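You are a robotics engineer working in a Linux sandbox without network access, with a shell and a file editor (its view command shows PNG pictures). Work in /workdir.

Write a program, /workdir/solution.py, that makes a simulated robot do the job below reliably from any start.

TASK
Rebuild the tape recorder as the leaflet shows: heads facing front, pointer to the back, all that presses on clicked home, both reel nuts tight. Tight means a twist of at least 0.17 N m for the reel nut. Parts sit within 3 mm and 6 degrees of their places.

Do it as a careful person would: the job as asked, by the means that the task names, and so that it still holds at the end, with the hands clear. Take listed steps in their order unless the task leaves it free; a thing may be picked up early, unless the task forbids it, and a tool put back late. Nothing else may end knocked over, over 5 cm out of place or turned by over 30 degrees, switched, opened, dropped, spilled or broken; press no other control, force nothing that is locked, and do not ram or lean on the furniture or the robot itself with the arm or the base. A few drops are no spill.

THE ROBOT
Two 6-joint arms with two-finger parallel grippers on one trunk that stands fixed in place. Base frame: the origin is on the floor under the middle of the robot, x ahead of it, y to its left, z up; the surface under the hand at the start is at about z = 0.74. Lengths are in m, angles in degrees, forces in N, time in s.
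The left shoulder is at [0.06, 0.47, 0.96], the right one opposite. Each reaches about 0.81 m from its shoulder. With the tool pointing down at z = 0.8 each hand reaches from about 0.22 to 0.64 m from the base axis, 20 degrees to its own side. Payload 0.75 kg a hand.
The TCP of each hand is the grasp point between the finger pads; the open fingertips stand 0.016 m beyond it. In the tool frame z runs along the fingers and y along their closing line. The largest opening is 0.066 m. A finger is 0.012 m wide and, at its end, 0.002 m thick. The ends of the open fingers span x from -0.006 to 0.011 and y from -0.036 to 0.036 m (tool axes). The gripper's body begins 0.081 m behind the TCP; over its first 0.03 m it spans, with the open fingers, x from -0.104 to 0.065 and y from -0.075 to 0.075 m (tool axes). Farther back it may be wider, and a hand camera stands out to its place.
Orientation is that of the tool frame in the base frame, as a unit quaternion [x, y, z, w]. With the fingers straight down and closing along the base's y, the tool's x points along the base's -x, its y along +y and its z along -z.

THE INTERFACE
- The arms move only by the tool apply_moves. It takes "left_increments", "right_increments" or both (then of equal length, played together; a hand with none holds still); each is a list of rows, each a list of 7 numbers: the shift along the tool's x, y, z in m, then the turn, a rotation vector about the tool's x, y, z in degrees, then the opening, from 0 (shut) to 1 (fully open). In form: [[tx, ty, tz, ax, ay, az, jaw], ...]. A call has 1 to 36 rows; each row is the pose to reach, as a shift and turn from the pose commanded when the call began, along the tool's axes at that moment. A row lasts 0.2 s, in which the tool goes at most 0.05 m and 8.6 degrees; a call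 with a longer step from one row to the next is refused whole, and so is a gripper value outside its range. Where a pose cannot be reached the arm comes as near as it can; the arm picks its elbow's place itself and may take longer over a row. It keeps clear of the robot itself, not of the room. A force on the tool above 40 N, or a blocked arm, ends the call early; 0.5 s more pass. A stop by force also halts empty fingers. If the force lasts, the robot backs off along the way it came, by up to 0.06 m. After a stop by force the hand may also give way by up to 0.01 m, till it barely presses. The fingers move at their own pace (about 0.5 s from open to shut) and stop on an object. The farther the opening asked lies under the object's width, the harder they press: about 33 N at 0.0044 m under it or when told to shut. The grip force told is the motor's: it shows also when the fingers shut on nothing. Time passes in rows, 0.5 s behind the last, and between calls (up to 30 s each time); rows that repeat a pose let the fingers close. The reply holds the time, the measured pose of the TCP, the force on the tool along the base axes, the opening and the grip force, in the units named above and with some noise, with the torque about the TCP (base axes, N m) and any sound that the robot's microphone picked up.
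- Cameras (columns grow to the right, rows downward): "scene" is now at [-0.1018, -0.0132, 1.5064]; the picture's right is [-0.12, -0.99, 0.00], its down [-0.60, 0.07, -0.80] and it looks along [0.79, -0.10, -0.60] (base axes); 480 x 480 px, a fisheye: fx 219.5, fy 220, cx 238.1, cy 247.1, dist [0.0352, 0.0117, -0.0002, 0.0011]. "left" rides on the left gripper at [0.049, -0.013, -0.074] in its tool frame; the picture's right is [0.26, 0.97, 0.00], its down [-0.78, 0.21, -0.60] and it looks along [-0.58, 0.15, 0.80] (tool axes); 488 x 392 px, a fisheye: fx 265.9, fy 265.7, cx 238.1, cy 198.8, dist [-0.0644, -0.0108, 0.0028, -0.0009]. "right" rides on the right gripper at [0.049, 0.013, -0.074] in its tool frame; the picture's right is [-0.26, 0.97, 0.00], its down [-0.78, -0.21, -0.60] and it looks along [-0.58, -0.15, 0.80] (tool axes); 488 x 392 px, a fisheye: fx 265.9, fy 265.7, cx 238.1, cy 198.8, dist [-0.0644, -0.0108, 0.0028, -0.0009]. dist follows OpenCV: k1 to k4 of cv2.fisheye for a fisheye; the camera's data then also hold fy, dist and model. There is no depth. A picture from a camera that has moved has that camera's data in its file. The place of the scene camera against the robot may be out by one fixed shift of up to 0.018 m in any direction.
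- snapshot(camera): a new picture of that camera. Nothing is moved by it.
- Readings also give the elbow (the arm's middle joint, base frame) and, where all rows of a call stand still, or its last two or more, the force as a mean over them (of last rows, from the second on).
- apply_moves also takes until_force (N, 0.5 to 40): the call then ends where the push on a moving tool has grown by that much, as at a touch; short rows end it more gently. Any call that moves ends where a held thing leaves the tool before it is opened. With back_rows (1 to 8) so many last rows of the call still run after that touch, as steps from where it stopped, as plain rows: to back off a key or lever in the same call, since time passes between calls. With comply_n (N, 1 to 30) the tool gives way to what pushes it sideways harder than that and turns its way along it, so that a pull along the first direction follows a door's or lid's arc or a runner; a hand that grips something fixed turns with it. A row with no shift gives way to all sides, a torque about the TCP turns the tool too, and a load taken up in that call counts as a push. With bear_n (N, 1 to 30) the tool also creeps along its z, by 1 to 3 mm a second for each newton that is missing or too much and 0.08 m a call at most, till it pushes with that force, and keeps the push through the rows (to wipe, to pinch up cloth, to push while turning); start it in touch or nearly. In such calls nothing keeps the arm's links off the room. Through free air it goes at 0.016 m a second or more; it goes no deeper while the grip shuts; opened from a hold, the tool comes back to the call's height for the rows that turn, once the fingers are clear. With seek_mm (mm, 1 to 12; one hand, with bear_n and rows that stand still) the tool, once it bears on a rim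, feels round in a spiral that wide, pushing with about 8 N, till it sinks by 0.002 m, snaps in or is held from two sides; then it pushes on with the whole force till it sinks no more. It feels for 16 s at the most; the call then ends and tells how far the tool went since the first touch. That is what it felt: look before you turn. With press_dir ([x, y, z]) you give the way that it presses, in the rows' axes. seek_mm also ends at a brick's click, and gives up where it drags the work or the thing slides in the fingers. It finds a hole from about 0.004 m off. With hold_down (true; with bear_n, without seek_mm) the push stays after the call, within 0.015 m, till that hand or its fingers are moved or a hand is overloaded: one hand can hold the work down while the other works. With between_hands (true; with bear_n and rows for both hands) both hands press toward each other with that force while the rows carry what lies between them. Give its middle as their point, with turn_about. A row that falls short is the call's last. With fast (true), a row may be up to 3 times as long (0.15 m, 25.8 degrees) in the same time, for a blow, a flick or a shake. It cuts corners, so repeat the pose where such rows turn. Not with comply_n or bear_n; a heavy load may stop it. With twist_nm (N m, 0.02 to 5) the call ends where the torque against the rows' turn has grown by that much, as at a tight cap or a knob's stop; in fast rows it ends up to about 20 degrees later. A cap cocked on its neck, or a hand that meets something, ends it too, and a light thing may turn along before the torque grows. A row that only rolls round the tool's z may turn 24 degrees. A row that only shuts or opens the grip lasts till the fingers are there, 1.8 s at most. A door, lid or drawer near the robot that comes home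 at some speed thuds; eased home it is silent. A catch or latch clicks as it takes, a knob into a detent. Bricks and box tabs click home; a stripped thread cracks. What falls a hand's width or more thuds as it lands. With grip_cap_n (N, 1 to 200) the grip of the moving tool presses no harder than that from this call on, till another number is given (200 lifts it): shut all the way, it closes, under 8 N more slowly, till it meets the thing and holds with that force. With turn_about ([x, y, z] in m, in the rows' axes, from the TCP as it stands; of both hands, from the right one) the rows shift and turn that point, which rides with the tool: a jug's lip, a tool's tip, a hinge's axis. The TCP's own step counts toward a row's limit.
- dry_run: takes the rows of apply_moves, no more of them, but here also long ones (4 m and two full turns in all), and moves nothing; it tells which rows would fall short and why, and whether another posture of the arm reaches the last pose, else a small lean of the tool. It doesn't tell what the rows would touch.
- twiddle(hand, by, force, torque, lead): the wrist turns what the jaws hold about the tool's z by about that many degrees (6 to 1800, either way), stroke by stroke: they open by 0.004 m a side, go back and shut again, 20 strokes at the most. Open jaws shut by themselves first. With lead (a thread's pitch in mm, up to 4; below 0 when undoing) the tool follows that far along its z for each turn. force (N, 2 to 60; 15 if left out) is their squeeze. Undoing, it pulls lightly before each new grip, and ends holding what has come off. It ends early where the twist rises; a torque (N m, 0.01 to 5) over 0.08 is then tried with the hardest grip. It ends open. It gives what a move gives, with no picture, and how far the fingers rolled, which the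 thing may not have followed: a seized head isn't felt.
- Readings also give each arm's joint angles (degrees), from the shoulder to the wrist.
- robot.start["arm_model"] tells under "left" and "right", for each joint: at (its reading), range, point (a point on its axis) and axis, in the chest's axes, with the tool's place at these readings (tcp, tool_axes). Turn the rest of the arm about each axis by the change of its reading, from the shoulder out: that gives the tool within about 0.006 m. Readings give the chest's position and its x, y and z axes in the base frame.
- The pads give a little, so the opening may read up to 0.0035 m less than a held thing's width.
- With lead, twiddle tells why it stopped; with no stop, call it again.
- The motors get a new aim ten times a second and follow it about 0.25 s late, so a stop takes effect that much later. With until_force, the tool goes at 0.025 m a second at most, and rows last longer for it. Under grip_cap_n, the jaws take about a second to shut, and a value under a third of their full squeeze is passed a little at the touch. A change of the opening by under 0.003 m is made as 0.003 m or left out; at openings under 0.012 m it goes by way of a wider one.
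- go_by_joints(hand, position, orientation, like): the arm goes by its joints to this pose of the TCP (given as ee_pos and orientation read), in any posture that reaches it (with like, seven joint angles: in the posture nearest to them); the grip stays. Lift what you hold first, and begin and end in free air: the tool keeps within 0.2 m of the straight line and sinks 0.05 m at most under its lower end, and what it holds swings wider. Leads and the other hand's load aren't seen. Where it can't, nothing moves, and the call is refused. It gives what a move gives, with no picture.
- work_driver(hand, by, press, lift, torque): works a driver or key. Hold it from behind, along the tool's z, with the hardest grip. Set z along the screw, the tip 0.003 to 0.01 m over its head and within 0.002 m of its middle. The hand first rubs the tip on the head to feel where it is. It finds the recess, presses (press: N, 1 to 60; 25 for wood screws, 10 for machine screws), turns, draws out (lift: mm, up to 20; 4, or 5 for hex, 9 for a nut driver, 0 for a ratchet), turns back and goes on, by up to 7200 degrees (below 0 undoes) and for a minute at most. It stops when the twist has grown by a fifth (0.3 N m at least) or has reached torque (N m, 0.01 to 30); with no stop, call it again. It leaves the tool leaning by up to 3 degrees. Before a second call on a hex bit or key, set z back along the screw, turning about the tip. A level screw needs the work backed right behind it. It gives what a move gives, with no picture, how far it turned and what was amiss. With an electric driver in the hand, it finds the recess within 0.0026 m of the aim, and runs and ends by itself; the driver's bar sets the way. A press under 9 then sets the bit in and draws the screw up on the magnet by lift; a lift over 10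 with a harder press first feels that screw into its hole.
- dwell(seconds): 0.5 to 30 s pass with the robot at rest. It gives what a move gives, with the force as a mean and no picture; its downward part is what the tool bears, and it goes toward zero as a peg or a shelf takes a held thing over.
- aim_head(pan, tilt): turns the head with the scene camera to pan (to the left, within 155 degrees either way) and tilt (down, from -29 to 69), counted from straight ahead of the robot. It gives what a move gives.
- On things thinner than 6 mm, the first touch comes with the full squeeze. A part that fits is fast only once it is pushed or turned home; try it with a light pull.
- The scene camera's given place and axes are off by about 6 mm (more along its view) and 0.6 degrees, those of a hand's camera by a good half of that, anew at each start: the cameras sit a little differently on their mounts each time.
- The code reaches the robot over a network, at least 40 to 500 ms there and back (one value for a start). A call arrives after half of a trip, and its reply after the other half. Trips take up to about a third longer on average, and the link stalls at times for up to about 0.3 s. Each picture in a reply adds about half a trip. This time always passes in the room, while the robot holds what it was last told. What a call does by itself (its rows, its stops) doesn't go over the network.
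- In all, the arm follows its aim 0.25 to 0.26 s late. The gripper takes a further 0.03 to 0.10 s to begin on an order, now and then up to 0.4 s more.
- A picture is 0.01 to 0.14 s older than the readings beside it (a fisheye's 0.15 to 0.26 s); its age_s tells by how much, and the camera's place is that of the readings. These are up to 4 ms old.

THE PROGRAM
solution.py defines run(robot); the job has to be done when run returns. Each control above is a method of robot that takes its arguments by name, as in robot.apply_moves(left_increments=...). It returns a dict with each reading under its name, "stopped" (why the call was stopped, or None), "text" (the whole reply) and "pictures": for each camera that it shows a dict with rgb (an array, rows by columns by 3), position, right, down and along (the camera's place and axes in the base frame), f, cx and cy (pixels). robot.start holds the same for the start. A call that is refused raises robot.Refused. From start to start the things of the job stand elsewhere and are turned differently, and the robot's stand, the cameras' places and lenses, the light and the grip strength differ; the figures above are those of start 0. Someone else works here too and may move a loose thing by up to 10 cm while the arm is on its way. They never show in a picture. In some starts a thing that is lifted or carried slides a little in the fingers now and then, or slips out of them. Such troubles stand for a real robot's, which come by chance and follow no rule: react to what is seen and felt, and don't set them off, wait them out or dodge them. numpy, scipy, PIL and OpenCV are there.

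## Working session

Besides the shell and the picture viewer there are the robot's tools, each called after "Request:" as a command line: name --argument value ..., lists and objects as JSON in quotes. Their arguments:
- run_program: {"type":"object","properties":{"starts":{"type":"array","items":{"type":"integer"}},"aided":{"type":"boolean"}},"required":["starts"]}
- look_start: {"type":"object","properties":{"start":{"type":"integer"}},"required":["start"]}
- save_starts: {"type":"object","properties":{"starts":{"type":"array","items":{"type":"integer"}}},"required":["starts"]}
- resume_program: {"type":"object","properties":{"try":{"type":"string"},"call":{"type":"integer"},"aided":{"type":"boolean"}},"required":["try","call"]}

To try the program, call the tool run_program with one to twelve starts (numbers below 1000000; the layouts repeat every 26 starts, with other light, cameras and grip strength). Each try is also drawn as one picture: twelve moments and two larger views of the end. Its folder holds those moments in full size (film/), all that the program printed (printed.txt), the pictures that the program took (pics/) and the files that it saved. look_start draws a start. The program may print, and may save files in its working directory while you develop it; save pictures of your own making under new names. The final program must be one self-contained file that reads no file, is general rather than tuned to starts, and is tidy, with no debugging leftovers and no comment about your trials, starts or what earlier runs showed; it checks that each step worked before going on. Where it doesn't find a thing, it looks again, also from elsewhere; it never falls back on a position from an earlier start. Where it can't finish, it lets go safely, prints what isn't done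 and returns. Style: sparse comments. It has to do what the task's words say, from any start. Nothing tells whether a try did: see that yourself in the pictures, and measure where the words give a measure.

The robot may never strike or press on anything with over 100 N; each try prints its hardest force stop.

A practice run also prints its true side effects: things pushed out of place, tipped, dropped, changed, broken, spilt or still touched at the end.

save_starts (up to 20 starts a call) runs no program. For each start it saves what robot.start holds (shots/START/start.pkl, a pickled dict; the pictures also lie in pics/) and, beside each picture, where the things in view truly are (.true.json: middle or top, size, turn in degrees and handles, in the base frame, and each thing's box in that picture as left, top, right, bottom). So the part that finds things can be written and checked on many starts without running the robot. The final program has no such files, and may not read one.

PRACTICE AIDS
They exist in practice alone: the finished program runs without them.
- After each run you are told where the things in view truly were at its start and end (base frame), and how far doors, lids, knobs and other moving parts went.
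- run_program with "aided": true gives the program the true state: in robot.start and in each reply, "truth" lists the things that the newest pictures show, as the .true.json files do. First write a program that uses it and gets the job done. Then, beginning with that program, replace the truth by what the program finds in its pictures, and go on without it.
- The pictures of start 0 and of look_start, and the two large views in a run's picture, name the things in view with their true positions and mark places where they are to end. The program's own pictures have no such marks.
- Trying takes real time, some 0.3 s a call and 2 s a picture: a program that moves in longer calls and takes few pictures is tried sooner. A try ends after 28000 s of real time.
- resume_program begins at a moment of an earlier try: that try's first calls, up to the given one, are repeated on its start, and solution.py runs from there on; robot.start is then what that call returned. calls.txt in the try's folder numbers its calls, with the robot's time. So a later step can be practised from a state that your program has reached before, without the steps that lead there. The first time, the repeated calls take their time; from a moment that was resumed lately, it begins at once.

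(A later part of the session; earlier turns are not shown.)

```bash
cd /workdir && for s in 190 213; do echo "######## $s"; awk '/STRANDED/{f=1} f' runs/017_start$s/out.txt | grep -v "^  File\|^    \(arm\|return\|raise\|_run\|~\)\|Traceback" | cut -c1-230 | head -90; done
```

```text
######## 190
STRANDED ['cap']
===== fetch cap [170.7 -56.3  -6.6] False
39 t115 r travel miss [-0.3  0.2 -0.2  0.1 -0.  -0.3] F [6. 1. 2.] open 65.9 
41 t124 l travel miss [-1.4  0.7 -4.3  0.2  0.4 -0.1] F [-13.  12.   1.] open 65.9 
42 look l sup 0.78 corr [-1.2  0.1 -1.5  0.5  0.2 -0.1]
43 t126 l travel miss [ 2.6  0.7  5.3 -0.5 -0.3  0.3] F [ 1. -2.  3.] open 65.9 
44 look l sup 0.74 corr [-0.4 -0.2  0.5 -0.1 -0.3  0. ]
      found 3359 lead 1286 cap at [170.3 -57.1  -6.6] yaw 179 tilt 180 TRUE off [0.2 0.1 0.3] yaw -4 tilt 180
===== fetch cap [170.3 -57.1  -6.6] True
45 t135 l travel miss [-1.  -0.1  0.6  0.  -0.3  0. ] F [ 6. -1. -2.] open 65.9 
46 look l sup 0.88 corr [-0.  -0.1  1.7 -0.2  0.3 -0.3]
47 t139 l travel miss [ 0.4  0.3 -2.4  0.   0.3  0.3] F [-4.  4.  2.] open 65.9 
48 look l sup 0.96 corr [-0.3 -0.8 -0.5  0.   0.2 -0. ]
      found 43469 lead 43469 cover at [-122.   341.8    7.6] yaw 165 tilt 0 TRUE off [ 0.5 -0.8 -0.9] yaw -15 tilt 0
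   rake goals [(np.float64(0.21), np.float64(4.782195637161945)), (np.float64(-0.19), np.float64(inf))] cost here [7.1 6.9 8.2 8.6 inf inf inf inf] elsewhere [12.5 12.2 13.7 15.7  inf  inf  inf  inf]
49 t152 l travel miss [ 1.   0.8  0.1  0.1 -0.1 -0.4] F [-5. -3.  2.] open 65.9 
50 look l sup 0.68 corr [ 1.5  1.  -0.5  0.2 -0.4  0.2]
      sighted 0.80 [ 0.5 -0.2  0.5  0.  -0.   0.3] cover at [-121.6  341.6    8.1] yaw 165 tilt 0 TRUE off [ 0.1 -0.6 -1.4] yaw -15 tilt 0
53 t157 l at the grasp [-0.1  0.3 -0.5] F [ 4.  2. -1.] open 48.0 
57 look l sup 0.75 corr [ 0.1 -0.1  0.4  0.1  0.  -0.1]
      refit 0.81 [ 0.7 -0.4 -0.  -0.4  2.3 -1.9]
   rake cost 1.3 goal 210 ('[158 -77 108] hd -75 lean +57', '[143 203 108] hd -75 lean +57')
58 t169 l travel miss [-0.1 -1.   6.3 -0.2 -0.7 -0.3] F [-9.  5.  2.] open 37.2 
59 look l sup 0.96 corr [-1.6  0.2 -1.1 -0.4  0.1  0.2]
      refit 0.84 [ 0.4 -0.3 -0.5  0.7 -1.8  0.9]
62 look l sup 0.93 corr [ 0.2  0.  -0.1 -0.   0.  -0. ]
      refit 0.83 [-0.2 -0.1 -0.3  0.7 -0.5  0.7]
      raking cover at [168.8 -80.9  58.9] yaw 15 tilt 95 TRUE off [-0.3 -0.1 -0.2] yaw 73 tilt 95
        target cap at [170.3 -57.1  -6.6] yaw 179 tilt 180 TRUE off [0.2 0.1 0.3] yaw -4 tilt 180
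63 t176 l leg miss [ 1.6  2.1 -2.6  0.1  0.3  0.3] F [12. -6. -4.] open 37.2 
64 look l sup 0.88 corr [-0.3 -0.4 -0.9 -0.1 -0.2 -0. ]
      refit 0.83 [ 0.2 -0.1 -0.1  0.4  0.5  0.2]
      raking cover at [153.4 -20.8  53.4] yaw 15 tilt 94 TRUE off [ 0.1 -0.2  0.3] yaw 76 tilt 94
        target cap at [170.3 -57.1  -6.6] yaw 179 tilt 180 TRUE off [-11.8  48.1   0.3] yaw 16 tilt 180
65 t178 l leg miss [ 0.4  0.4  0.1 -0.1  0.   0.2] F [11. -4. -5.] open 37.2 
66 look l sup 0.87 corr [-0.2 -0.1  0.5  0.2  0.  -0. ]
      refit 0.83 [-0.1 -0.  -0.1  0.3 -0.6  0.4]
      raking cover at [152.4  38.2  57.2] yaw 15 tilt 95 TRUE off [ 0.1 -0.2 -0.5] yaw 73 tilt 95
        target cap at [170.3 -57.1  -6.6] yaw 179 tilt 180 TRUE off [-14.8 106.1   0.3] yaw 16 tilt 180
67 t181 l leg miss [ 0.5  1.1 -1.6  0.3 -0.1 -0. ] F [12. -3. -4.] open 37.2 
68 look l sup 0.89 corr [ 0.1 -0.1 -0.9 -0.2 -0.  -0.1]
      refit 0.83 [-0.1 -0.  -0.1  0.3 -0.   0.3]
      raking cover at [152.6  98.3  54.6] yaw 15 tilt 95 TRUE off [-0.1  0.7  0.1] yaw 77 tilt 94
        target cap at [170.3 -57.1  -6.6] yaw 179 tilt 180 TRUE off [-17.8 166.1   0.3] yaw 16 tilt 180
69 t184 l leg miss [ 0.5  0.7 -1.2  0.2 -0.  -0. ] F [10. -2. -4.] open 37.2 
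70 look l sup 0.78 corr [-0.2 -0.1  0.5  0.2  0.1  0. ]
      refit 0.84 [ 0.1 -0.  -0.2  0.2  0.3  0.1]
      raking cover at [152.6 148.5  55.8] yaw 15 tilt 94 TRUE off [ 0.9 -0.5 -0.1] yaw 77 tilt 94
        target cap at [170.3 -57.1  -6.6] yaw 179 tilt 180 TRUE off [-19.8 215.1   0.3] yaw 17 tilt 180
71 t186 l leg miss [-1.2  0.1  0.4  0.1 -0.2 -0.1] F [ 8. -1. -4.] open 37.2 
73 t195 l travel miss [-1.8 -1.6 -0.8 -0.1  0.3 -0. ] F [-6. -3.  3.] open 37.2 
74 look l sup 0.85 corr [ 2.  -0.6  0.8  0.2 -0.  -0.1]
      refit 0.79 [ 1.7 -0.1  0.4 -0.1  3.6 -0.9]
76 t199 l set down [-0.3 -0.6  0.4] F [-5. -1.  5.] open 37.2 
81 t208 l travel miss [ 0.8 -0.3  1.9  0.5 -0.1  0.1] F [-12.  -2.   1.] open 65.9 
82 look l sup 0.75 corr [-0.1 -1.2 -1.6  0.5  0.6  0.2]
83 t211 l travel miss [ 1.4 -1.1  3.2 -0.   0.1  0. ] F [-12.   2.   2.] open 65.9 
84 look l sup 0.79 corr [ 0.9  0.6 -2.5 -0.5  0.4 -0. ]
85 t214 l travel miss [-2.   1.3 -7.2 -0.1  0.6 -0.1] F [11. -5. -4.] open 65.9 
86 look l sup 0.73 corr [-0.8  1.1  4.5 -0.  -1.3  0.2]
      found 2354 lead 1222 cap at [145.6 205.8  -6.6] yaw 180 tilt 180 TRUE off [1.9 1.2 0.3] yaw 17 tilt 180
AFTER [('cap', array([-186.6, -150.6,    5. ])), ('cap', array([-131.4, -313.8,    5. ])), ('cover', array([-120.2,  319.5,    8.1])), ('cap', array([145.6, 205.8,  -6.6]))]
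87 t226 l travel miss [ 0.7  0.5  3.  -0.1 -0.4  0. ] F [ 2. -0.  3.] open 65.9 
88 look l sup 0.67 corr [ 0.5 -0.1 -1.1 -0.   0.1 -0.2]
89 t232 l travel miss [-0.3 -1.   2.2 -0.5  0.1  0.1] F [-14.   5.   0.] open 65.9 
90 look l sup 0.90 corr [-1.3 -1.1  0.6 -0.2 -0.  -0.1]
      found 2793 lead 1477 cap at [148.1 206.7  -6.6] yaw -178 tilt 180 TRUE off [-0.6  0.3  0.3] yaw 17 tilt 180
                                               ~~~~~~~~~^^^^^^^^^^^^^^^^^^^^^^^^^^^^^^^^^^^^^^^^^^^^^^^^^^^^^^^^^^^^^^^^^^^
<run_path>.Trouble: no hand can take the cap to its place
######## 213
STRANDED ['platform']
===== fetch platform [165.1 -65.4   1.9] False
===== fetch platform [165.1 -65.4   1.9] True
40 t112 r travel miss [-0.8 -0.2  0.9  0.1 -0.2 -0.2] F [ 2.  0. -1.] open 66.0 
41 t115 l travel miss [ 1.9 -1.1 -0.1 -0.5  0.   0.2] F [-1.  1. -0.] open 66.0 
42 look l sup 0.87 corr [-1.1  1.5  1.9  0.2  0.3 -0.1]
43 t120 l travel miss [-0.7  2.2 -1.9  0.5  0.  -0.1] F [-8.  2.  2.] open 66.0 
44 look l sup 0.83 corr [ 1.7 -0.6  0.2 -0.4 -0.2 -0.3]
      found 43503 lead 43503 cover at [-156.7  337.8    7.6] yaw 172 tilt 0 TRUE off [ 0.2 -0.8 -0.9] yaw -8 tilt 0
   rake goals [(np.float64(0.27), np.float64(7.310679625098349)), (np.float64(-0.23), np.float64(3.195208271678623))] cost here [inf inf inf inf inf inf inf inf] elsewhere [ inf  inf  inf  inf 10.2  9.9 11.  11.6]
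   plan cover cost 13.9 left rest w 37 [-156  336   12] hd 82 lean +32 -> [-161  -59   12] hd -75 lean +32 cramped
45 t131 l travel miss [-0.2 -0.1  1.  -0.4  0.3  0.2] F [0. 1. 2.] open 66.0 
46 look l sup 0.96 corr [ 0.7 -0.3 -0.9  0.3  0.   0.3]
      sighted 0.82 [-0.5  1.  -0.9  0.  -0.  -0.2] cover at [-157.1  338.8    6.7] yaw 172 tilt 0 TRUE off [ 0.6 -1.8 -0. ] yaw -8 tilt 0
49 t135 l at the grasp [-0.1  0.4  0.8] F [ 6. -5.  1.] open 44.0 
50 t137 l shut F [ 2. -1. -0.] open 8.8 
Trying again: the fingers did not get hold of the cover.
===== fetch platform [165.1 -65.4   1.9] True
55 t147 l travel miss [-0.4 -0.7 -0.3  0.3  0.1 -0. ] F [ 5. -5. -2.] open 66.0 
56 look l sup 0.68 corr [-0.2  1.7 -1.5 -0.3 -0.2 -0.3]
57 t151 l travel miss [ 0.6  1.1  0.1  0.2 -0.1 -0.3] F [-6.  1.  2.] open 66.0 
58 look l sup 0.00 corr [0. 0. 0. 0. 0. 0.]
      gone blue head [-52.8 327.7  20.6]
      found 6565 lead 2418 cover at [-163.7  336.2    7.6] yaw -7 tilt 0 TRUE off [-3.8  1.8 11.1] yaw -7 tilt 90
      found 1054 lead 302 blue head at [-52.1 329.3  13.4] yaw -6 tilt 1 TRUE off [-2.4 -1.3  1.3] yaw 0 tilt 0
   rake goals [(np.float64(0.27), np.float64(7.285769887777274)), (np.float64(-0.23), np.float64(3.195208271678623))] cost here [inf inf inf inf inf inf inf inf] elsewhere [ inf  inf  inf  inf 10.5 10.1 11.  11.9]
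   plan cover cost 14.8 left rest w 37 [-164  338   12] hd -96 lean +32 -> [-161  -59   12] hd -75 lean +32 cramped
59 t167 l travel miss [ 0.1  0.1  0.8 -0.1  0.   0.6] F [ 6. -1. -3.] open 66.0 
60 look l sup 0.77 corr [-2.4  0.8  1.2  0.   0.5  0.3]
      sighted 0.36 [-3.8  0.5 -0.  -0.  -0.   7.2] cover at [-167.5  336.8    7.6] yaw 1 tilt 0 TRUE off [16.  -0.8 -0.9] yaw 1 tilt 180
Trying again: the cover is not where it was.
===== fetch platform [165.1 -65.4   1.9] True
61 t172 l travel miss [ 0.3 -0.1 -0.5 -0.1  0.1 -0.2] F [-4.  4.  1.] open 66.0 
62 look l sup 0.88 corr [-0.5 -0.   0.1  0.1 -0.1 -0.1]
63 t174 l travel miss [-1.6 -1.  -0.3 -0.5 -0.2 -0. ] F [-3.  6.  1.] open 66.0 
64 look l sup 0.62 corr [ 2.3 -1.  -0.8  0.2 -0.1  0.5]
      gone blue head [-50.4 329.   17.9]
      found 21829 lead 21829 cover at [-152.1  336.9    7.6] yaw 0 tilt 0 TRUE off [ 0.6 -0.9 -0.9] yaw 1 tilt 180
      found 1198 lead 817 blue head at [-55.3 329.   15.1] yaw -0 tilt 1 TRUE off [ 0.8 -1.  -0.4] yaw 0 tilt 0
   rake goals [(np.float64(0.27), np.float64(7.273875575000423)), (np.float64(-0.23), np.float64(3.195208271678623))] cost here [inf inf inf inf inf inf inf inf] elsewhere [ inf  inf  inf  inf 10.8 10.5 11.1 11.8]
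   plan cover cost 13.8 left rest w 37 [-152  337    8] hd -89 lean +5 -> [-110  240    8] hd 74 lean +4 cramped
65 t191 l travel miss [-0.  -0.5  1.   0.2 -0.2 -0.2] F [ 5. -4. -3.] open 66.0 
66 look l sup 0.86 corr [-1.3  0.2  1.   0.   0.1 -0.4]
      sighted 0.32 [ 0.5 -0.4 -0.1 -0.   0.   0.3] cover at [-151.6  336.4    7.5] yaw 1 tilt 0 TRUE off [ 0.1 -0.4 -0.8] yaw 1 tilt 180
Trying again: the cover is not where it was.
===== fetch platform [165.1 -65.4   1.9] True
67 t193 l travel miss [-0.2  0.1 -0.3  0.  -0.   0.1] F [ 6. -3. -4.] open 66.0 
68 look l sup 0.89 corr [ 0.   0.3  0.2  0.  -0.1  0.1]
69 t196 l travel miss [ 0.8 -1.  -0.7 -0.2  0.4  0.1] F [-4.  7.  1.] open 66.0 
70 look l sup 0.93 corr [-0.5 -1.  -0.1  0.  -0.   0.1]
      gone blue head [-53.5 329.   19.5]
      found 26281 lead 4078 cover at [-150.6  336.7   15.5] yaw 1 tilt 22 TRUE off [-0.9 -0.7 -8.8] yaw 1 tilt 180
      found 1378 lead 1651 blue head at [-54.8 328.6  14.4] yaw 1 tilt 1 TRUE off [ 0.3 -0.6  0.3] yaw 0 tilt 0
   rake goals [(np.float64(0.27), np.float64(7.295290556888537)), (np.float64(-0.23), np.float64(3.195208271678623))] cost here [inf inf inf inf inf inf inf inf] elsewhere [ inf  inf  inf  inf 10.7 10.5 11.9 12.3]
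Trying again: no hand can take the cover to its place.
===== fetch platform [165.1 -65.4   1.9] True
   rake goals [(np.float64(0.27), np.float64(7.295290556888537)), (np.float64(-0.23), np.float64(3.195208271678623))] cost here [inf inf inf inf inf inf inf inf] elsewhere [ inf  inf  inf  inf 11.3  9.9 11.9 11.7]
Trying again: no hand can take the cover to its place.
===== fetch platform [165.1 -65.4   1.9] True
   rake goals [(np.float64(0.27), np.float64(7.295290556888537)), (np.float64(-0.23), np.float64(3.195208271678623))] cost here [inf inf inf inf inf inf inf inf] elsewhere [ inf  inf  inf  inf 12.  10.3 11.4 13.1]
Trying again: no hand can take the cover to its place.
AFTER [('platform', array([ 99.1, 192.4,   6.2])), ('platform', array([165.1, -65.4,   1.9])), ('cover', array([-150.6,  336.7,   15.5]))]
                                               ~~~~~~~~~^^^^^^^^^^^^^^^^^^^^^^^^^^^^^^^^^^^^^^^^^^^^^^^^^^^^^^^^^^^^^^^^^^^
<run_path>.Trouble: no hand can take the platform to its place
```

```bash
cd /workdir && cat src/detect.py
```

```text
# ---------------------------------------------------------------- finding the parts

def tones(rgb):
    r, g, b = np.moveaxis(np.log(rgb + 10), -1, 0)
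    return np.stack([(r + g + b) / 3, r - g, b - (r + g) / 2], -1).astype(np.float32)


# A coat is a paint on a level, a sloping or an upright face.
TONES = (tones(PAINTS[:, None, :3]) - np.outer([0, 0.35, 0.68], X)).reshape(-1, 3).astype(np.float32)
SPREADS = (PAINTS[:, None, [3, 4, 4]] + np.outer([0, 0.4, 1], [0.06, 0.07, 0.04])).reshape(-1, 3).astype(np.float32)
GROUND = (3 * TEAL, 3 * STONE, 3 * CREAM)
STRANGE = 0.5


def coats(eye, rays, placed):
    depth, steep, paint, owner = (a.reshape(rays.shape[:2]) for a in cast(eye, rays.reshape(-1, 3), placed))
    return depth, 3 * paint + np.digitize(steep, (0.2, 0.65)), owner


def surprise(miss, spread):
    return np.minimum(0.5 * ((miss / spread) ** 2).sum(-1) + np.log(spread).sum(-1), STRANGE)


def smooth_ground(tone, inside):
    """The tone of a plain surface without what lies on it."""
    small, inside = tone[::3, ::3], inside[::3, ::3]
    guess = np.median(small[inside], 0) + 0 * small
    for width, spread in ((16, (0.3, 0.07, 0.07)), (8, (0.22, 0.06, 0.05)), (4, (0.15, 0.05, 0.04)), (3, (0.1, 0.04, 0.03))):
        w = (inside * np.exp(-(((small - guess) / spread) ** 2).sum(-1) ** 2 / 8)).astype(np.float32)
        total = cv2.GaussianBlur(w, (0, 0), width)[..., None]
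        guess = (cv2.GaussianBlur(small * w[..., None], (0, 0), width) + 0.02 * guess) / (total + 0.02)
    return cv2.resize(guess.astype(np.float32), None, fx=3, fy=3)[:tone.shape[0], :tone.shape[1]]


def square(n):
    return np.ones((n, n), np.uint8)


class Sight:
    """A located view, compared pixel by pixel with the bare bench."""

    def __init__(self, view, others):
        self.view, self.eye = view, view.T[:3, 3]
        h, w = view.image.shape[:2]
        uv = np.stack(np.meshgrid(np.arange(w), np.arange(h)), -1)
        rays = view.rays(uv).astype(np.float32)
        depth, coat, owner = coats(self.eye, rays, [(BENCH, np.eye(4))] + others + view.carried())
        self.depth, self.drop = depth.astype(np.float32), (depth * rays[..., 2]).astype(np.float16)
        self.known = cv2.erode(((owner == 0) & view.inside(uv, 4)).astype(np.uint8), square(5)) > 0
        self.tone = tones(view.image)
        self.glare = np.clip((view.image.max(-1, keepdims=True) - 232) / 16, 0, 1).astype(np.float16)
        plain = self.known & np.isin(coat, GROUND)
        self.tone -= np.median((self.tone - TONES[coat])[plain], 0) if plain.any() else 0
        mean, spread = TONES[coat], SPREADS[coat]
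        grain = ndimage.gaussian_gradient_magnitude(self.tone[..., 0], 0.8)
        rough = np.zeros((h, w), np.float32)
        for k in GROUND:
            inside = self.known & (coat == k)
            if inside[::3, ::3].sum() > 30:
                mean[inside], spread[inside] = smooth_ground(self.tone, inside)[inside], (0.08, 0.035, 0.03)
                core = cv2.erode(inside.astype(np.uint8), square(9)) > 0
                rough[core] = np.clip(grain[core] / (0.008 + 1.2 * np.median(grain[inside])) - 1.5, 0, 4)
        share = cv2.GaussianBlur(plain[::3, ::3].astype(np.float32), (0, 0), 4) + 0.01
        light = cv2.GaussianBlur((plain * (mean - TONES[coat])[..., 0])[::3, ::3], (0, 0), 4) / share
        light = 0.8 * cv2.resize(light, None, fx=3, fy=3)[:h, :w]
        self.tone[..., 0] -= light
        mean[..., 0] -= light * plain
        rim = cv2.dilate((coat // 3 == WOOD).astype(np.uint8), square(7)) | cv2.morphologyEx(
            (coat == 3 * TEAL).astype(np.uint8), cv2.MORPH_GRADIENT, square(5)) & cv2.dilate((coat == 3 * STONE).astype(np.uint8), square(5))
        spread = cv2.dilate(spread, square(3))
        miss = np.minimum(self.tone - cv2.erode(mean, square(5)), 0) + np.maximum(self.tone - cv2.dilate(mean, square(5)), 0)
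        miss[..., 0] *= np.where(miss[..., 0] < 0, np.clip(spread[..., 0] / 0.3, 0.55, 1), 1)
        self.bare = np.minimum(surprise(miss, spread) + rough, STRANGE)
        self.bare[rim > 0] = np.minimum(self.bare, surprise(self.tone - TONES[3 * WOOD + 1], SPREADS[3 * WOOD + 1]))[rim > 0]
        self.odd = self.known & (np.isin(coat, GROUND) | (coat // 3 == WHITE)) & (self.bare > np.where(plain, -4, -1))

    def window(self, p, radius):
        """The rows and columns round a point."""
        u, v = self.view.project(p)
        r = 1.15 * radius / np.linalg.norm(p - self.eye) * self.view.f[0] + 1
        return np.s_[max(0, int(v - r)):max(0, int(v + r + 2)), max(0, int(u - r)):max(0, int(u + r + 2))]

    def rays(self, window):
        rows, columns = (np.arange(n)[s] for n, s in zip(self.depth.shape, window))
        return self.view.rays(np.stack(np.meshgrid(columns, rows), -1))

    def coat(self, kind, T, window, hidden=True):
        """The coat that a part would show at each pixel, below 0 where none."""
        depth, coat, _ = coats(self.eye, self.rays(window), [(SHAPES[kind], T)])
        return np.where(depth < self.depth[window] + 0.002, coat, -1) if hidden else coat

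    def gain(self, coat, window, light=0.0, trust=1.0):
        """How much better than the bare bench these coats explain each pixel."""
        miss = (self.tone[window] - TONES[coat] - X * light) * (1 - self.glare[window] * np.float32([0.3, 0.7, 0.7]))
        g = self.bare[window] - surprise(miss, SPREADS[coat] * [trust, 1, 1])
        return np.where(self.known[window] & (coat >= 0), np.maximum(g, -5), 0).astype(np.float32)

    def worth(self, kind, T):
        """The evidence for a part, summed over its square millimetres."""
        middle = apply(T, MIDDLES[kind])
        window = self.window(middle, RADII[kind])
        coat = self.coat(kind, T, window)
        if not (coat >= 0).any():
            return 0.0
        light = np.clip(np.median((self.tone[window] - TONES[coat])[coat >= 0, 0]), -0.45, 0.45)
        return self.gain(coat, window, light, 0.8).sum() * self.pixel(middle) ** 2

    def pixel(self, p):
        return np.linalg.norm(p - self.eye) / self.view.f[0] / MM

    def shows(self, p, radius=0.008):
        """The share of the surroundings of a point that is in plain sight."""
        if not self.view.inside(self.view.project(p), 6):
            return 0.0
        window = self.window(p, radius)
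        return float((self.known[window] & (self.depth[window] > np.linalg.norm(p - self.eye) - 0.03)).mean())

    def explain(self, kind, T):
        """Leave out the pixels of a part that has been found."""
        if self.view.inside(self.view.project(apply(T, MIDDLES[kind])), -60):
            window = self.window(apply(T, MIDDLES[kind]), RADII[kind] + 0.008)
            if self.odd[window].size:
                shown = (coats(self.eye, self.rays(window), [(BULKS[kind], T)])[2] >= 0).astype(np.uint8)
                self.known[window] &= shown == 0
                self.odd[window] &= cv2.dilate(shown, square(9)) == 0

    def seeds(self):
        """The middles and areas (mm2) of the patches that nothing explains."""
        odd = self.odd.astype(np.uint8)
        odd = cv2.morphologyEx(cv2.morphologyEx(odd, cv2.MORPH_CLOSE, square(5)), cv2.MORPH_OPEN, square(5))
        _, labels, stats, middles = cv2.connectedComponentsWithStats(odd)
        found = []
        for k in range(1, len(stats)):
            ray = self.view.rays(middles[k])
            level = self.eye[2] + float(np.median(self.drop[(labels == k) & (self.depth < 2)]))
            p = self.eye + ray * (level + 0.006 - self.eye[2]) / ray[2]
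            found.append((p, stats[k, 4] * self.pixel(p) ** 2))
        return found


FLOOR = Relief([(BENCH, np.eye(4))])
PLAUSIBLE, CLEAR_LEAD = 450, 200
# A large shape finds more to agree with by chance.
HANDICAPS = {kind: 0.8 * max((r / MM) ** 2 - 200, 0) for kind, r in RADII.items()}
SYMMETRIC = ('pinch roller', 'guide roller')
SPINS = {'knob': (12, 360), 'cover': (12, 180), **dict.fromkeys(HEADS, (12, 360)), **dict.fromkeys(REELS, (4, 120))}


def floor_near(p, radius):
    """The heights of the bench round a point."""
    return FLOOR.height(p + np.vstack([ring(0, 0, r, 0, 12) for r in (0, radius / 2, radius)]), 0)


def outward(p):
    """The heading down from the mat's edge that is nearest to a point, and the distance to that edge."""
    d = np.array([MAT[0] - p[0] / MM, p[0] / MM - MAT[1], MAT[2] - p[1] / MM, p[1] / MM - MAT[3]])
    return (np.pi, 0, -np.pi / 2, np.pi / 2)[d.argmax()], d.max() * MM


def rests(kind, p, level):
    """The ways in which a part may rest near p, each with the play of its tilt in degrees."""
    n, span = SPINS.get(kind, (1, 0))
    spins = [about_z(span * DEG * i / n) for i in range(n)]
    heading, distance = outward(p)
    # A roller looks alike from both ends; one that has toppled off the mat points away from it.
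    headings = [about_z(heading + a * DEG) for a in (range(-75, 90, 30) if kind in SYMMETRIC else range(0, 360, 30))]
    if 0 < level < 20:
        return [(R, 5 if kind in HEADS else 0.5) for R in spins] if kind in HEADS + REELS else []
    if kind in HEADS:
        sides = [turn(X * a * np.pi / 2) for a in (1, -1, 2)] + [about_y(a * np.pi / 2) for a in (1, -1)]
        return [(H @ R, 1) for H in headings for R in sides]
    found = [(R, 0.5) for R in spins]
    if kind in ('cap', 'knob', 'nut', 'platform'):
        found.append((about_y(np.pi), 0.5))
    if RADII[kind] < 0.02:
        found += [(H @ about_y(np.pi / 2), 3) for H in headings]
    if level < 0 and distance < RADII[kind] + 0.005:
        tilts = (28, 40) if RADII[kind] < 0.02 else (14, 22) if kind == 'platform' else (8, 15)
        found += [(turn(about_z(heading)[:, 1] * a * DEG) @ R, 8) for a in tilts for R in spins[::2]]
    return found


def resting(kind, R, level, eye, ray):
    """The pose on a level that has the part's middle on the ray."""
    low = 0 if kind in HEADS and 0 < level < 20 else (POINTS[kind] @ R[2]).min()
    if kind == 'knob' and abs(R[2, 2]) < 0.1:
        low += 0.0031
    middle = R @ MIDDLES[kind]
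    return pose(eye + ray * (level * MM - low + middle[2] - eye[2]) / ray[2] - middle, R)


def guesses(sight, seed, kind):
    """For each level and way of resting, the best pose of a part near the seed, with its worth and its play."""
    ray, found = unit(seed - sight.eye), {}
    for level in (TABLE, 0, RACK, DECK):
        p = sight.eye + ray * (level * MM + 0.006 - sight.eye[2]) / ray[2]
        if np.abs(floor_near(p, 0.016) / MM - level).min() > 1 or not sight.shows(p):
            continue
        inner, outer = sight.window(p, RADII[kind] + 0.002), sight.window(p, 1.7 * RADII[kind] + 0.004)
        if sight.odd[outer].sum() * sight.pixel(p) ** 2 < 0.15 * (RADII[kind] / MM) ** 2:
            continue
        corner = np.array([outer[1].start - inner[1].start, outer[0].start - inner[0].start])
        gains = {}
        for way, (R, play) in enumerate(rests(kind, seed, level)):
            coat, total = sight.coat(kind, resting(kind, R, level, sight.eye, ray), inner, False), 0
            for k in np.unique(coat[coat >= 0]):
                if k not in gains:
                    gains[k] = sight.gain(k, outer)
                total = total + cv2.matchTemplate(gains[k], (coat == k).astype(np.float32), cv2.TM_CCORR)
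            if gains and np.ndim(total):
                _, worth, _, shift = cv2.minMaxLoc(total)
                T = resting(kind, R, level, sight.eye, sight.view.rays(sight.view.project(p) + corner + shift))
                if np.abs(floor_near(apply(T, MIDDLES[kind]), 0.006 + (play > 4) * RADII[kind]) / MM - level).min() < 1:
                    found[level, way] = worth * sight.pixel(p) ** 2 - HANDICAPS[kind], T, play
    return found


def fit_part(views, kind, T, stiffness, others, reach=7, keen=False, home=None):
    """The pose that lays a part's edges on the pictures, and those edges."""
    centred = pose(MIDDLES[kind])
    home, T = (T if home is None else home) @ centred, T @ centred
    while True:
        edges = [Edges(v, [(SHAPES[kind], T @ inv(centred))], others + v.carried(), reach, 2.0, keen) for v in views]
        d, _ = best_nudge(edges, T[:3, 3], stiffness, gap(T, home), reach * np.array([0.5, 0.35, 0.25]))
        for e in edges:
            e.offset = e.offset - (e.slopes(T[:3, 3]) @ d)[:, None]
        T = nudged(T, d)
        if reach <= 3:
            return T @ inv(centred), edges
        reach = max(3, int(reach * 0.65))


DRAWS = np.random.default_rng(0).normal(size=(4000, 6)) * np.linspace(0, 3, 4000)[:, None]


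def pointer_turn(view, T):
    """How far the knob's pointer is seen turned from where the pose T has it; zero if it isn't seen."""
    turns = np.linspace(-24, 24, 97) * DEG
    a, aside, across, along = np.meshgrid(turns, np.linspace(-2.5, 2.5, 41), [-1.35, -0.45, 0.45, 1.35],
                                          np.linspace(-3.8, 3.8, 16), indexing='ij')
    flat = 6 + (along + 1j * (aside + across)) * np.exp(1j * a)
    uv = view.project(apply(T, np.stack([flat.real, flat.imag, 17.4 + 0 * a], -1) * MM))
    light = np.log(view.sample(uv.reshape(len(turns), -1, 2)).mean(-1) + 10).reshape(a.shape)
    ridge = (light.mean(-1) @ [-0.5, 0.5, 0.5, -0.5]).max(1)
    if ridge.max() < 0.22 or unit(view.T[:3, 3] - T[:3, 3]) @ T[:3, 2] < 0.4:
        return 0.0
    return np.average(turns, weights=np.maximum(ridge - 0.9 * ridge.max(), 0))


def track(view, kind, T, stiffness, others):
    """The pose of a part that is thought to be near T, and the share of its edges that the view bears out."""
    middle, reach = pose(MIDDLES[kind]), 22
    edges = Edges(view, [(SHAPES[kind], T)], others + view.carried(), reach, 2.0, True)
    if edges.weight.sum() < 5:
        return T, 0.0
    nudges = DRAWS @ np.linalg.cholesky(np.linalg.inv(stiffness)).T
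    near = np.pad(ndimage.grey_dilation(edges.strength, structure=[[-0.75, -0.2, 0, -0.2, -0.75]]), ((0, 0), (1, 1)))
    moved = np.clip(nudges @ edges.slopes((T @ middle)[:3, 3]).T + reach + 1.5, 0, 2 * reach + 2).astype(int)
    shares = near[np.arange(len(near)), moved] @ edges.weight / edges.weight.sum()
    unlikely = 0.06 * np.log1p((DRAWS ** 2).sum(1) / 6)
    fits = []
    for _ in range(3):
        k = (shares - unlikely).argmax()
        shares[np.abs(moved - moved[k]).mean(1) < 2] = 0
        guess = nudged(T @ middle, nudges[k]) @ inv(middle)
        found, (e,) = fit_part([view], kind, guess, stiffness, others, 4, True, T)
        d = gap(T @ middle, found @ middle)
        share = e.support() / max(e.weight.sum(), 8)
        fits.append((share - 0.06 * np.log1p(d @ stiffness @ d / 6), found, share))
    _, found, share = max(fits, key=lambda f: f[0])
    return found @ pose(R=about_z(pointer_turn(view, found) if kind == 'knob' else 0)), share


def wrong_end(sight, T):
    """Whether the sight shows a cap's hole at its closed end, or none at its open end."""
    below = (sight.eye - T[:3, 3]) @ T[:3, 2] < 0
    end = shifted(T, 0 if below else 2 * MIDDLES['cap'][2] * T[:3, 2])
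    if abs(unit(sight.eye - end[:3, 3]) @ T[:3, 2]) < 0.55 or sight.pixel(end[:3, 3]) > 0.9 or sight.shows(end[:3, 3], 0.004) < 0.9:
        return False
    rings = apply(end, np.stack([ring(0, 0, r, 0, 12) for r in (0.8, 2, 4.3, 5.2)]) * MM)
    light = np.log(sight.view.sample(sight.view.project(rings)).mean(-1) + 10)
    return below != (np.median(light[2:].max(0) - light[:2].min(0)) > 0.08)


def weigh(sights, kind, T, play):
    """Fit a guess to all the sights; gives its evidence and its pose."""
    stiffness = spring((3, 3, 0.2 + 0.2 * play), (play, play, 10))
    views, guess, bench = [s.view for s in sights], T, [(BENCH, np.eye(4))]
    if RADII[kind] > 0.04:
        T, _ = fit_part(views, kind, T, stiffness / 4, bench, 18)
    T, edges = fit_part(views, kind, fit_part(views, kind, T, stiffness, bench)[0], stiffness, bench, 4, True, T)
    lines = [(e.support(0.8) - 0.3 * e.weight.sum()) * 3 * s.pixel(T[:3, 3]) for e, s in zip(edges, sights)]
    evidence = np.mean([s.worth(kind, T) for s in sights]) + 35 * np.mean(lines) - HANDICAPS[kind]
    # Shadows and stains have no sharp outline.
    share = sum(e.support(0.8) for e in edges) / (sum(e.weight.sum() for e in edges) + 1e-9)
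    credit = np.clip((share - 0.22) / 0.1, 0, 1) * 0.8 ** (kind == 'cap' and sum(wrong_end(s, T) for s in sights))
    middle, R = apply(T, MIDDLES[kind]), T[:3, :3]
    skin = (POINTS[kind] - MIDDLES[kind]) * np.linspace([0, 0, 1], 1, 12)[:, None]
    rise, tipped = middle[2] - apply(guess, MIDDLES[kind])[2], angle(R @ guess[2, :3], Z)
    if play > 6:
        under = skin @ R.T + middle
        sunk = (FLOOR.height(under, 0).clip(max=0) - under[..., 2]).max()
        middle[2] += sunk if sunk > -0.004 or RADII[kind] < 0.025 else 0
        evidence, flaws = evidence - 200, [angle(R[:, 2], Z) < 0.5 * angle(guess[:3, 2], Z)]
    else:
        if play < 4:
            R, middle[2] = turn(np.cross(R @ guess[2, :3], Z)) @ R, middle[2] - rise
        core = (1 - 0.003 / RADII[kind]) * skin @ R.T + middle
        flaws = [abs(rise) > 0.004, tipped > (4 + 2 * play) * DEG, (FLOOR.height(core, 0).clip(max=0) > core[..., 2] + 0.003).any()]
    evidence = min(evidence, evidence * credit * 0.75 ** sum(flaws))
    STAT[evidence] = [(e.support(0.8), e.weight.sum(), s.worth(kind, T), s.pixel(T[:3, 3])) for e, s in zip(edges, sights)]  #D
    return evidence, pose(middle - R @ MIDDLES[kind], R)


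STAT = {}  #D


def identify(sights, seed, kinds):
    """For each kind that may lie at the seed, its best poses with their evidence."""
    rough = {}
    for kind in kinds:
        each = [guesses(sight, seed, kind) for sight in sights[:2]]
        ways = [[g[way] for g in each if way in g] for way in sorted(set().union(*each))]
        rough[kind] = sorted(((np.mean([g[0] for g in way]), *max(way, key=lambda g: g[0])[1:]) for way in ways), key=lambda g: -g[0])
    top = max([g[0][0] for g in rough.values() if g], default=0)
    found = []
    for kind, options in rough.items():
        tried = []
        for worth, T, play in options:
            if worth < max(0.6 * top - 600, 0.7 * options[0][0] - 400, -400) or len(tried) > 15:
                break
            alike = sum(angle(T[:3, 2], B[:3, 2]) < 0.2 and abs(T[2, 3] - B[2, 3]) < 0.004 for B in tried)
            if kind in HEADS + REELS + ('cover',) or alike < 1 + (kind == 'knob'):
                tried.append(T)
                found.append((*weigh(sights, kind, T, play), kind))
    evidence, T, kind = max(found, key=lambda f: f[0], default=(0, None, None))
    if evidence > 3 * PLAUSIBLE and RADII[kind] > 0.025:
        # A large part that has been dropped may lie propped up on one side.
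        middle = pose(MIDDLES[kind])
        for a in range(0, 360, 60):
            propped = nudged(T @ middle, np.r_[0, 0, 0.005, about_z(a * DEG)[:, 0] * 15 * DEG]) @ inv(middle)
            found.append((*weigh(sights, kind, propped, 8), kind))
    return sorted(found, key=lambda f: -f[0])


def best_sights(sights, p, n=4):
    """The sights that show a point best, from different directions."""
    merit = np.array([s.shows(p) ** 2 / s.pixel(p) ** 2 for s in sights])
    rays, chosen = unit(p - np.array([s.eye for s in sights])), []
    while len(chosen) < n and merit.max() > (0.3 if chosen else 0.1):
        chosen.append(sights[merit.argmax()])
        merit = merit * (1 - np.exp(-((rays - rays[merit.argmax()]) ** 2).sum(1) / 0.05))
    return chosen


class Part:
    """A loose thing: what it may be, and what it is taken for."""

    def __init__(self, options):
        self.options, self.inspected = options, False
        self.evidence, self.T, self.kind = options[0]

    @property
    def tilt(self):
        return angle(self.T[:3, 2], Z)

    @property
    def lead(self):
        """By how much its evidence beats that of any other kind or way of lying."""
        def differs(T, kind):
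            alike = np.diag(self.T[:3, :3].T @ T[:3, :3])
            return kind != self.kind or (abs(alike[2]) if kind in SYMMETRIC else alike[2]) < 0.93 or (kind in HEADS and alike[0] < 0.9)
        return self.evidence - max([w for w, T, kind in self.options if differs(T, kind)], default=0)

    @property
    def middle(self):
        return apply(self.T, MIDDLES[self.kind])

    @property
    def level(self):
        return np.abs(self.T[2, :3]).max() > 0.9995

    def put(self, T):
        self.T, self.options = T, [(self.evidence, T, self.kind)]


def overlap(a, b):
    """Whether the middle of one part lies within the other."""
    def within(part, p):
        p = apply(inv(part.T), p)
        return any((s.normals[:-2] @ p < s.offsets[:-2] + 0.004).all() and abs(p[2] - s.middle[2]) < 0.02 for s in BULKS[part.kind])
    return within(a, b.middle) or within(b, a.middle)


def examine(sights, p, kinds):
    """Identify what lies at p, and again from its middle if that is elsewhere."""
    options, seeds = [], []
    while sights and len(seeds) < 3 and all(np.linalg.norm(p - seed) > 0.005 for seed in seeds):
        seeds.append(p)
        options = sorted(options + identify(sights, p, kinds), key=lambda o: -o[0])
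        p = Part(options).middle if options and options[0][0] > 0 else p
    return [o for o in options if overlap(Part(options), Part([o]))]


def find_parts(sights, wanted, known, hints, admits):
    """The wanted parts that the sights show beside the known ones, at the hints or at any other admitted place."""
    for sight in sights:
        for part in known:
            sight.explain(part.kind, part.T)
    found, tried, hints, seeds = [], [], list(hints), None
    missing = Counter(wanted) - Counter(part.kind for part in known)
    while hints or missing and (not known or Counter(wanted) - Counter(part.kind for part in known + found)):
        if not hints and seeds is None:
            seeds = sorted(((area ** 0.3 / s.pixel(p) * s.shows(p), *p) for s in sights for p, area in s.seeds()
                            if area > 45 and s.pixel(p) < 1.4 and p[0] < 0.26 and admits(p)), reverse=True)
        kinds = sorted(set(wanted if hints else missing))
        fresh = hints or [np.array(p) for merit, *p in seeds if merit > 1 and all(np.linalg.norm(p - q) > 0.012 for q in tried)]
        if not fresh:
            break
        p = fresh.pop(0)
        options = examine(best_sights(sights, p), p, kinds)
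        part = options and Part(options)
        if part and part.evidence > PLAUSIBLE and admits(part.middle) and not any(overlap(part, other) for other in known + found):
            found.append(part)
            seeds = None
            for s in sights:
                s.explain(part.kind, part.T)
        else:
            tried.append(p)
    return found


def sort_out(parts, wanted):
    """Share the wanted kinds out among the parts; gives those that got one."""
    worth = np.array([[max([w for w, _, k in part.options if k == kind], default=0) / part.options[0][0] ** 0.5
                       for kind in wanted] for part in parts]).reshape(len(parts), len(wanted))
    chosen = []
    for i, j in zip(*optimize.linear_sum_assignment(-np.maximum(worth, 0))):
        if worth[i, j] > 5:
            parts[i].evidence, parts[i].T, parts[i].kind = next(o for o in parts[i].options if o[2] == wanted[j])
            chosen.append(parts[i])
    return chosen


def find_leaflet(views):
    """The pose of the leaflet, by its bright border against what lies behind."""
    t = np.linspace(0.03, 0.97, 32)[:, None]
    rim = np.vstack([a + (b - a) * t for a, b in zip(SHEET, np.roll(SHEET, -1, 0))])
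    inward = np.repeat(unit(np.roll(SHEET, -2, 0) - np.roll(SHEET, -1, 0)), len(t), 0)
    maps = []
    for view in views:
        h, w = view.image.shape[:2]
        uv = np.stack(np.meshgrid(np.arange(0, w, 4), np.arange(0, h, 4)), -1)
        depth, _, owner = coats(view.T[:3, 3], view.rays(uv), [(BENCH[:2], np.eye(4))] + view.carried())
        hidden = cv2.resize(cv2.dilate((owner >= 0).astype(np.uint8), square(3)), (w, h)) > 0
        maps.append(np.where(hidden, np.nan, cv2.GaussianBlur(tones(view.image)[..., 0], (0, 0), 1)))
    best = np.array([0.24, 0, 0])
    for span, n, width in (((0.08, 0.08, 0.32), (17, 17, 17), 0.008), ((0.01, 0.01, 0.04), (9, 9, 9), 0.004)):
        grid = np.stack(np.meshgrid(*[np.linspace(-s, s, k) for s, k in zip(span, n)]), -1).reshape(-1, 3) + best
        frames = np.array([pose([x, y, TABLE * MM], about_z(a)) for x, y, a in grid])
        points = np.stack([rim + inward * width, rim - inward * width]) @ np.swapaxes(frames[:, None, :3, :3], -1, -2)
        score = 0
        for view, light in zip(views, maps):
            uv = view.project(points + frames[:, None, None, :3, 3])
            seen = view.inside(uv)
            u, v = np.moveaxis((uv * seen[..., None]).round().astype(int), -1, 0)
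            value = np.where(seen, light[v, u], np.nan)
            score = score + np.nansum(np.clip(value[:, 0] - value[:, 1], -0.15, 0.2), 1)
        best = grid[score.argmax()]
    return frames[score.argmax()]
```

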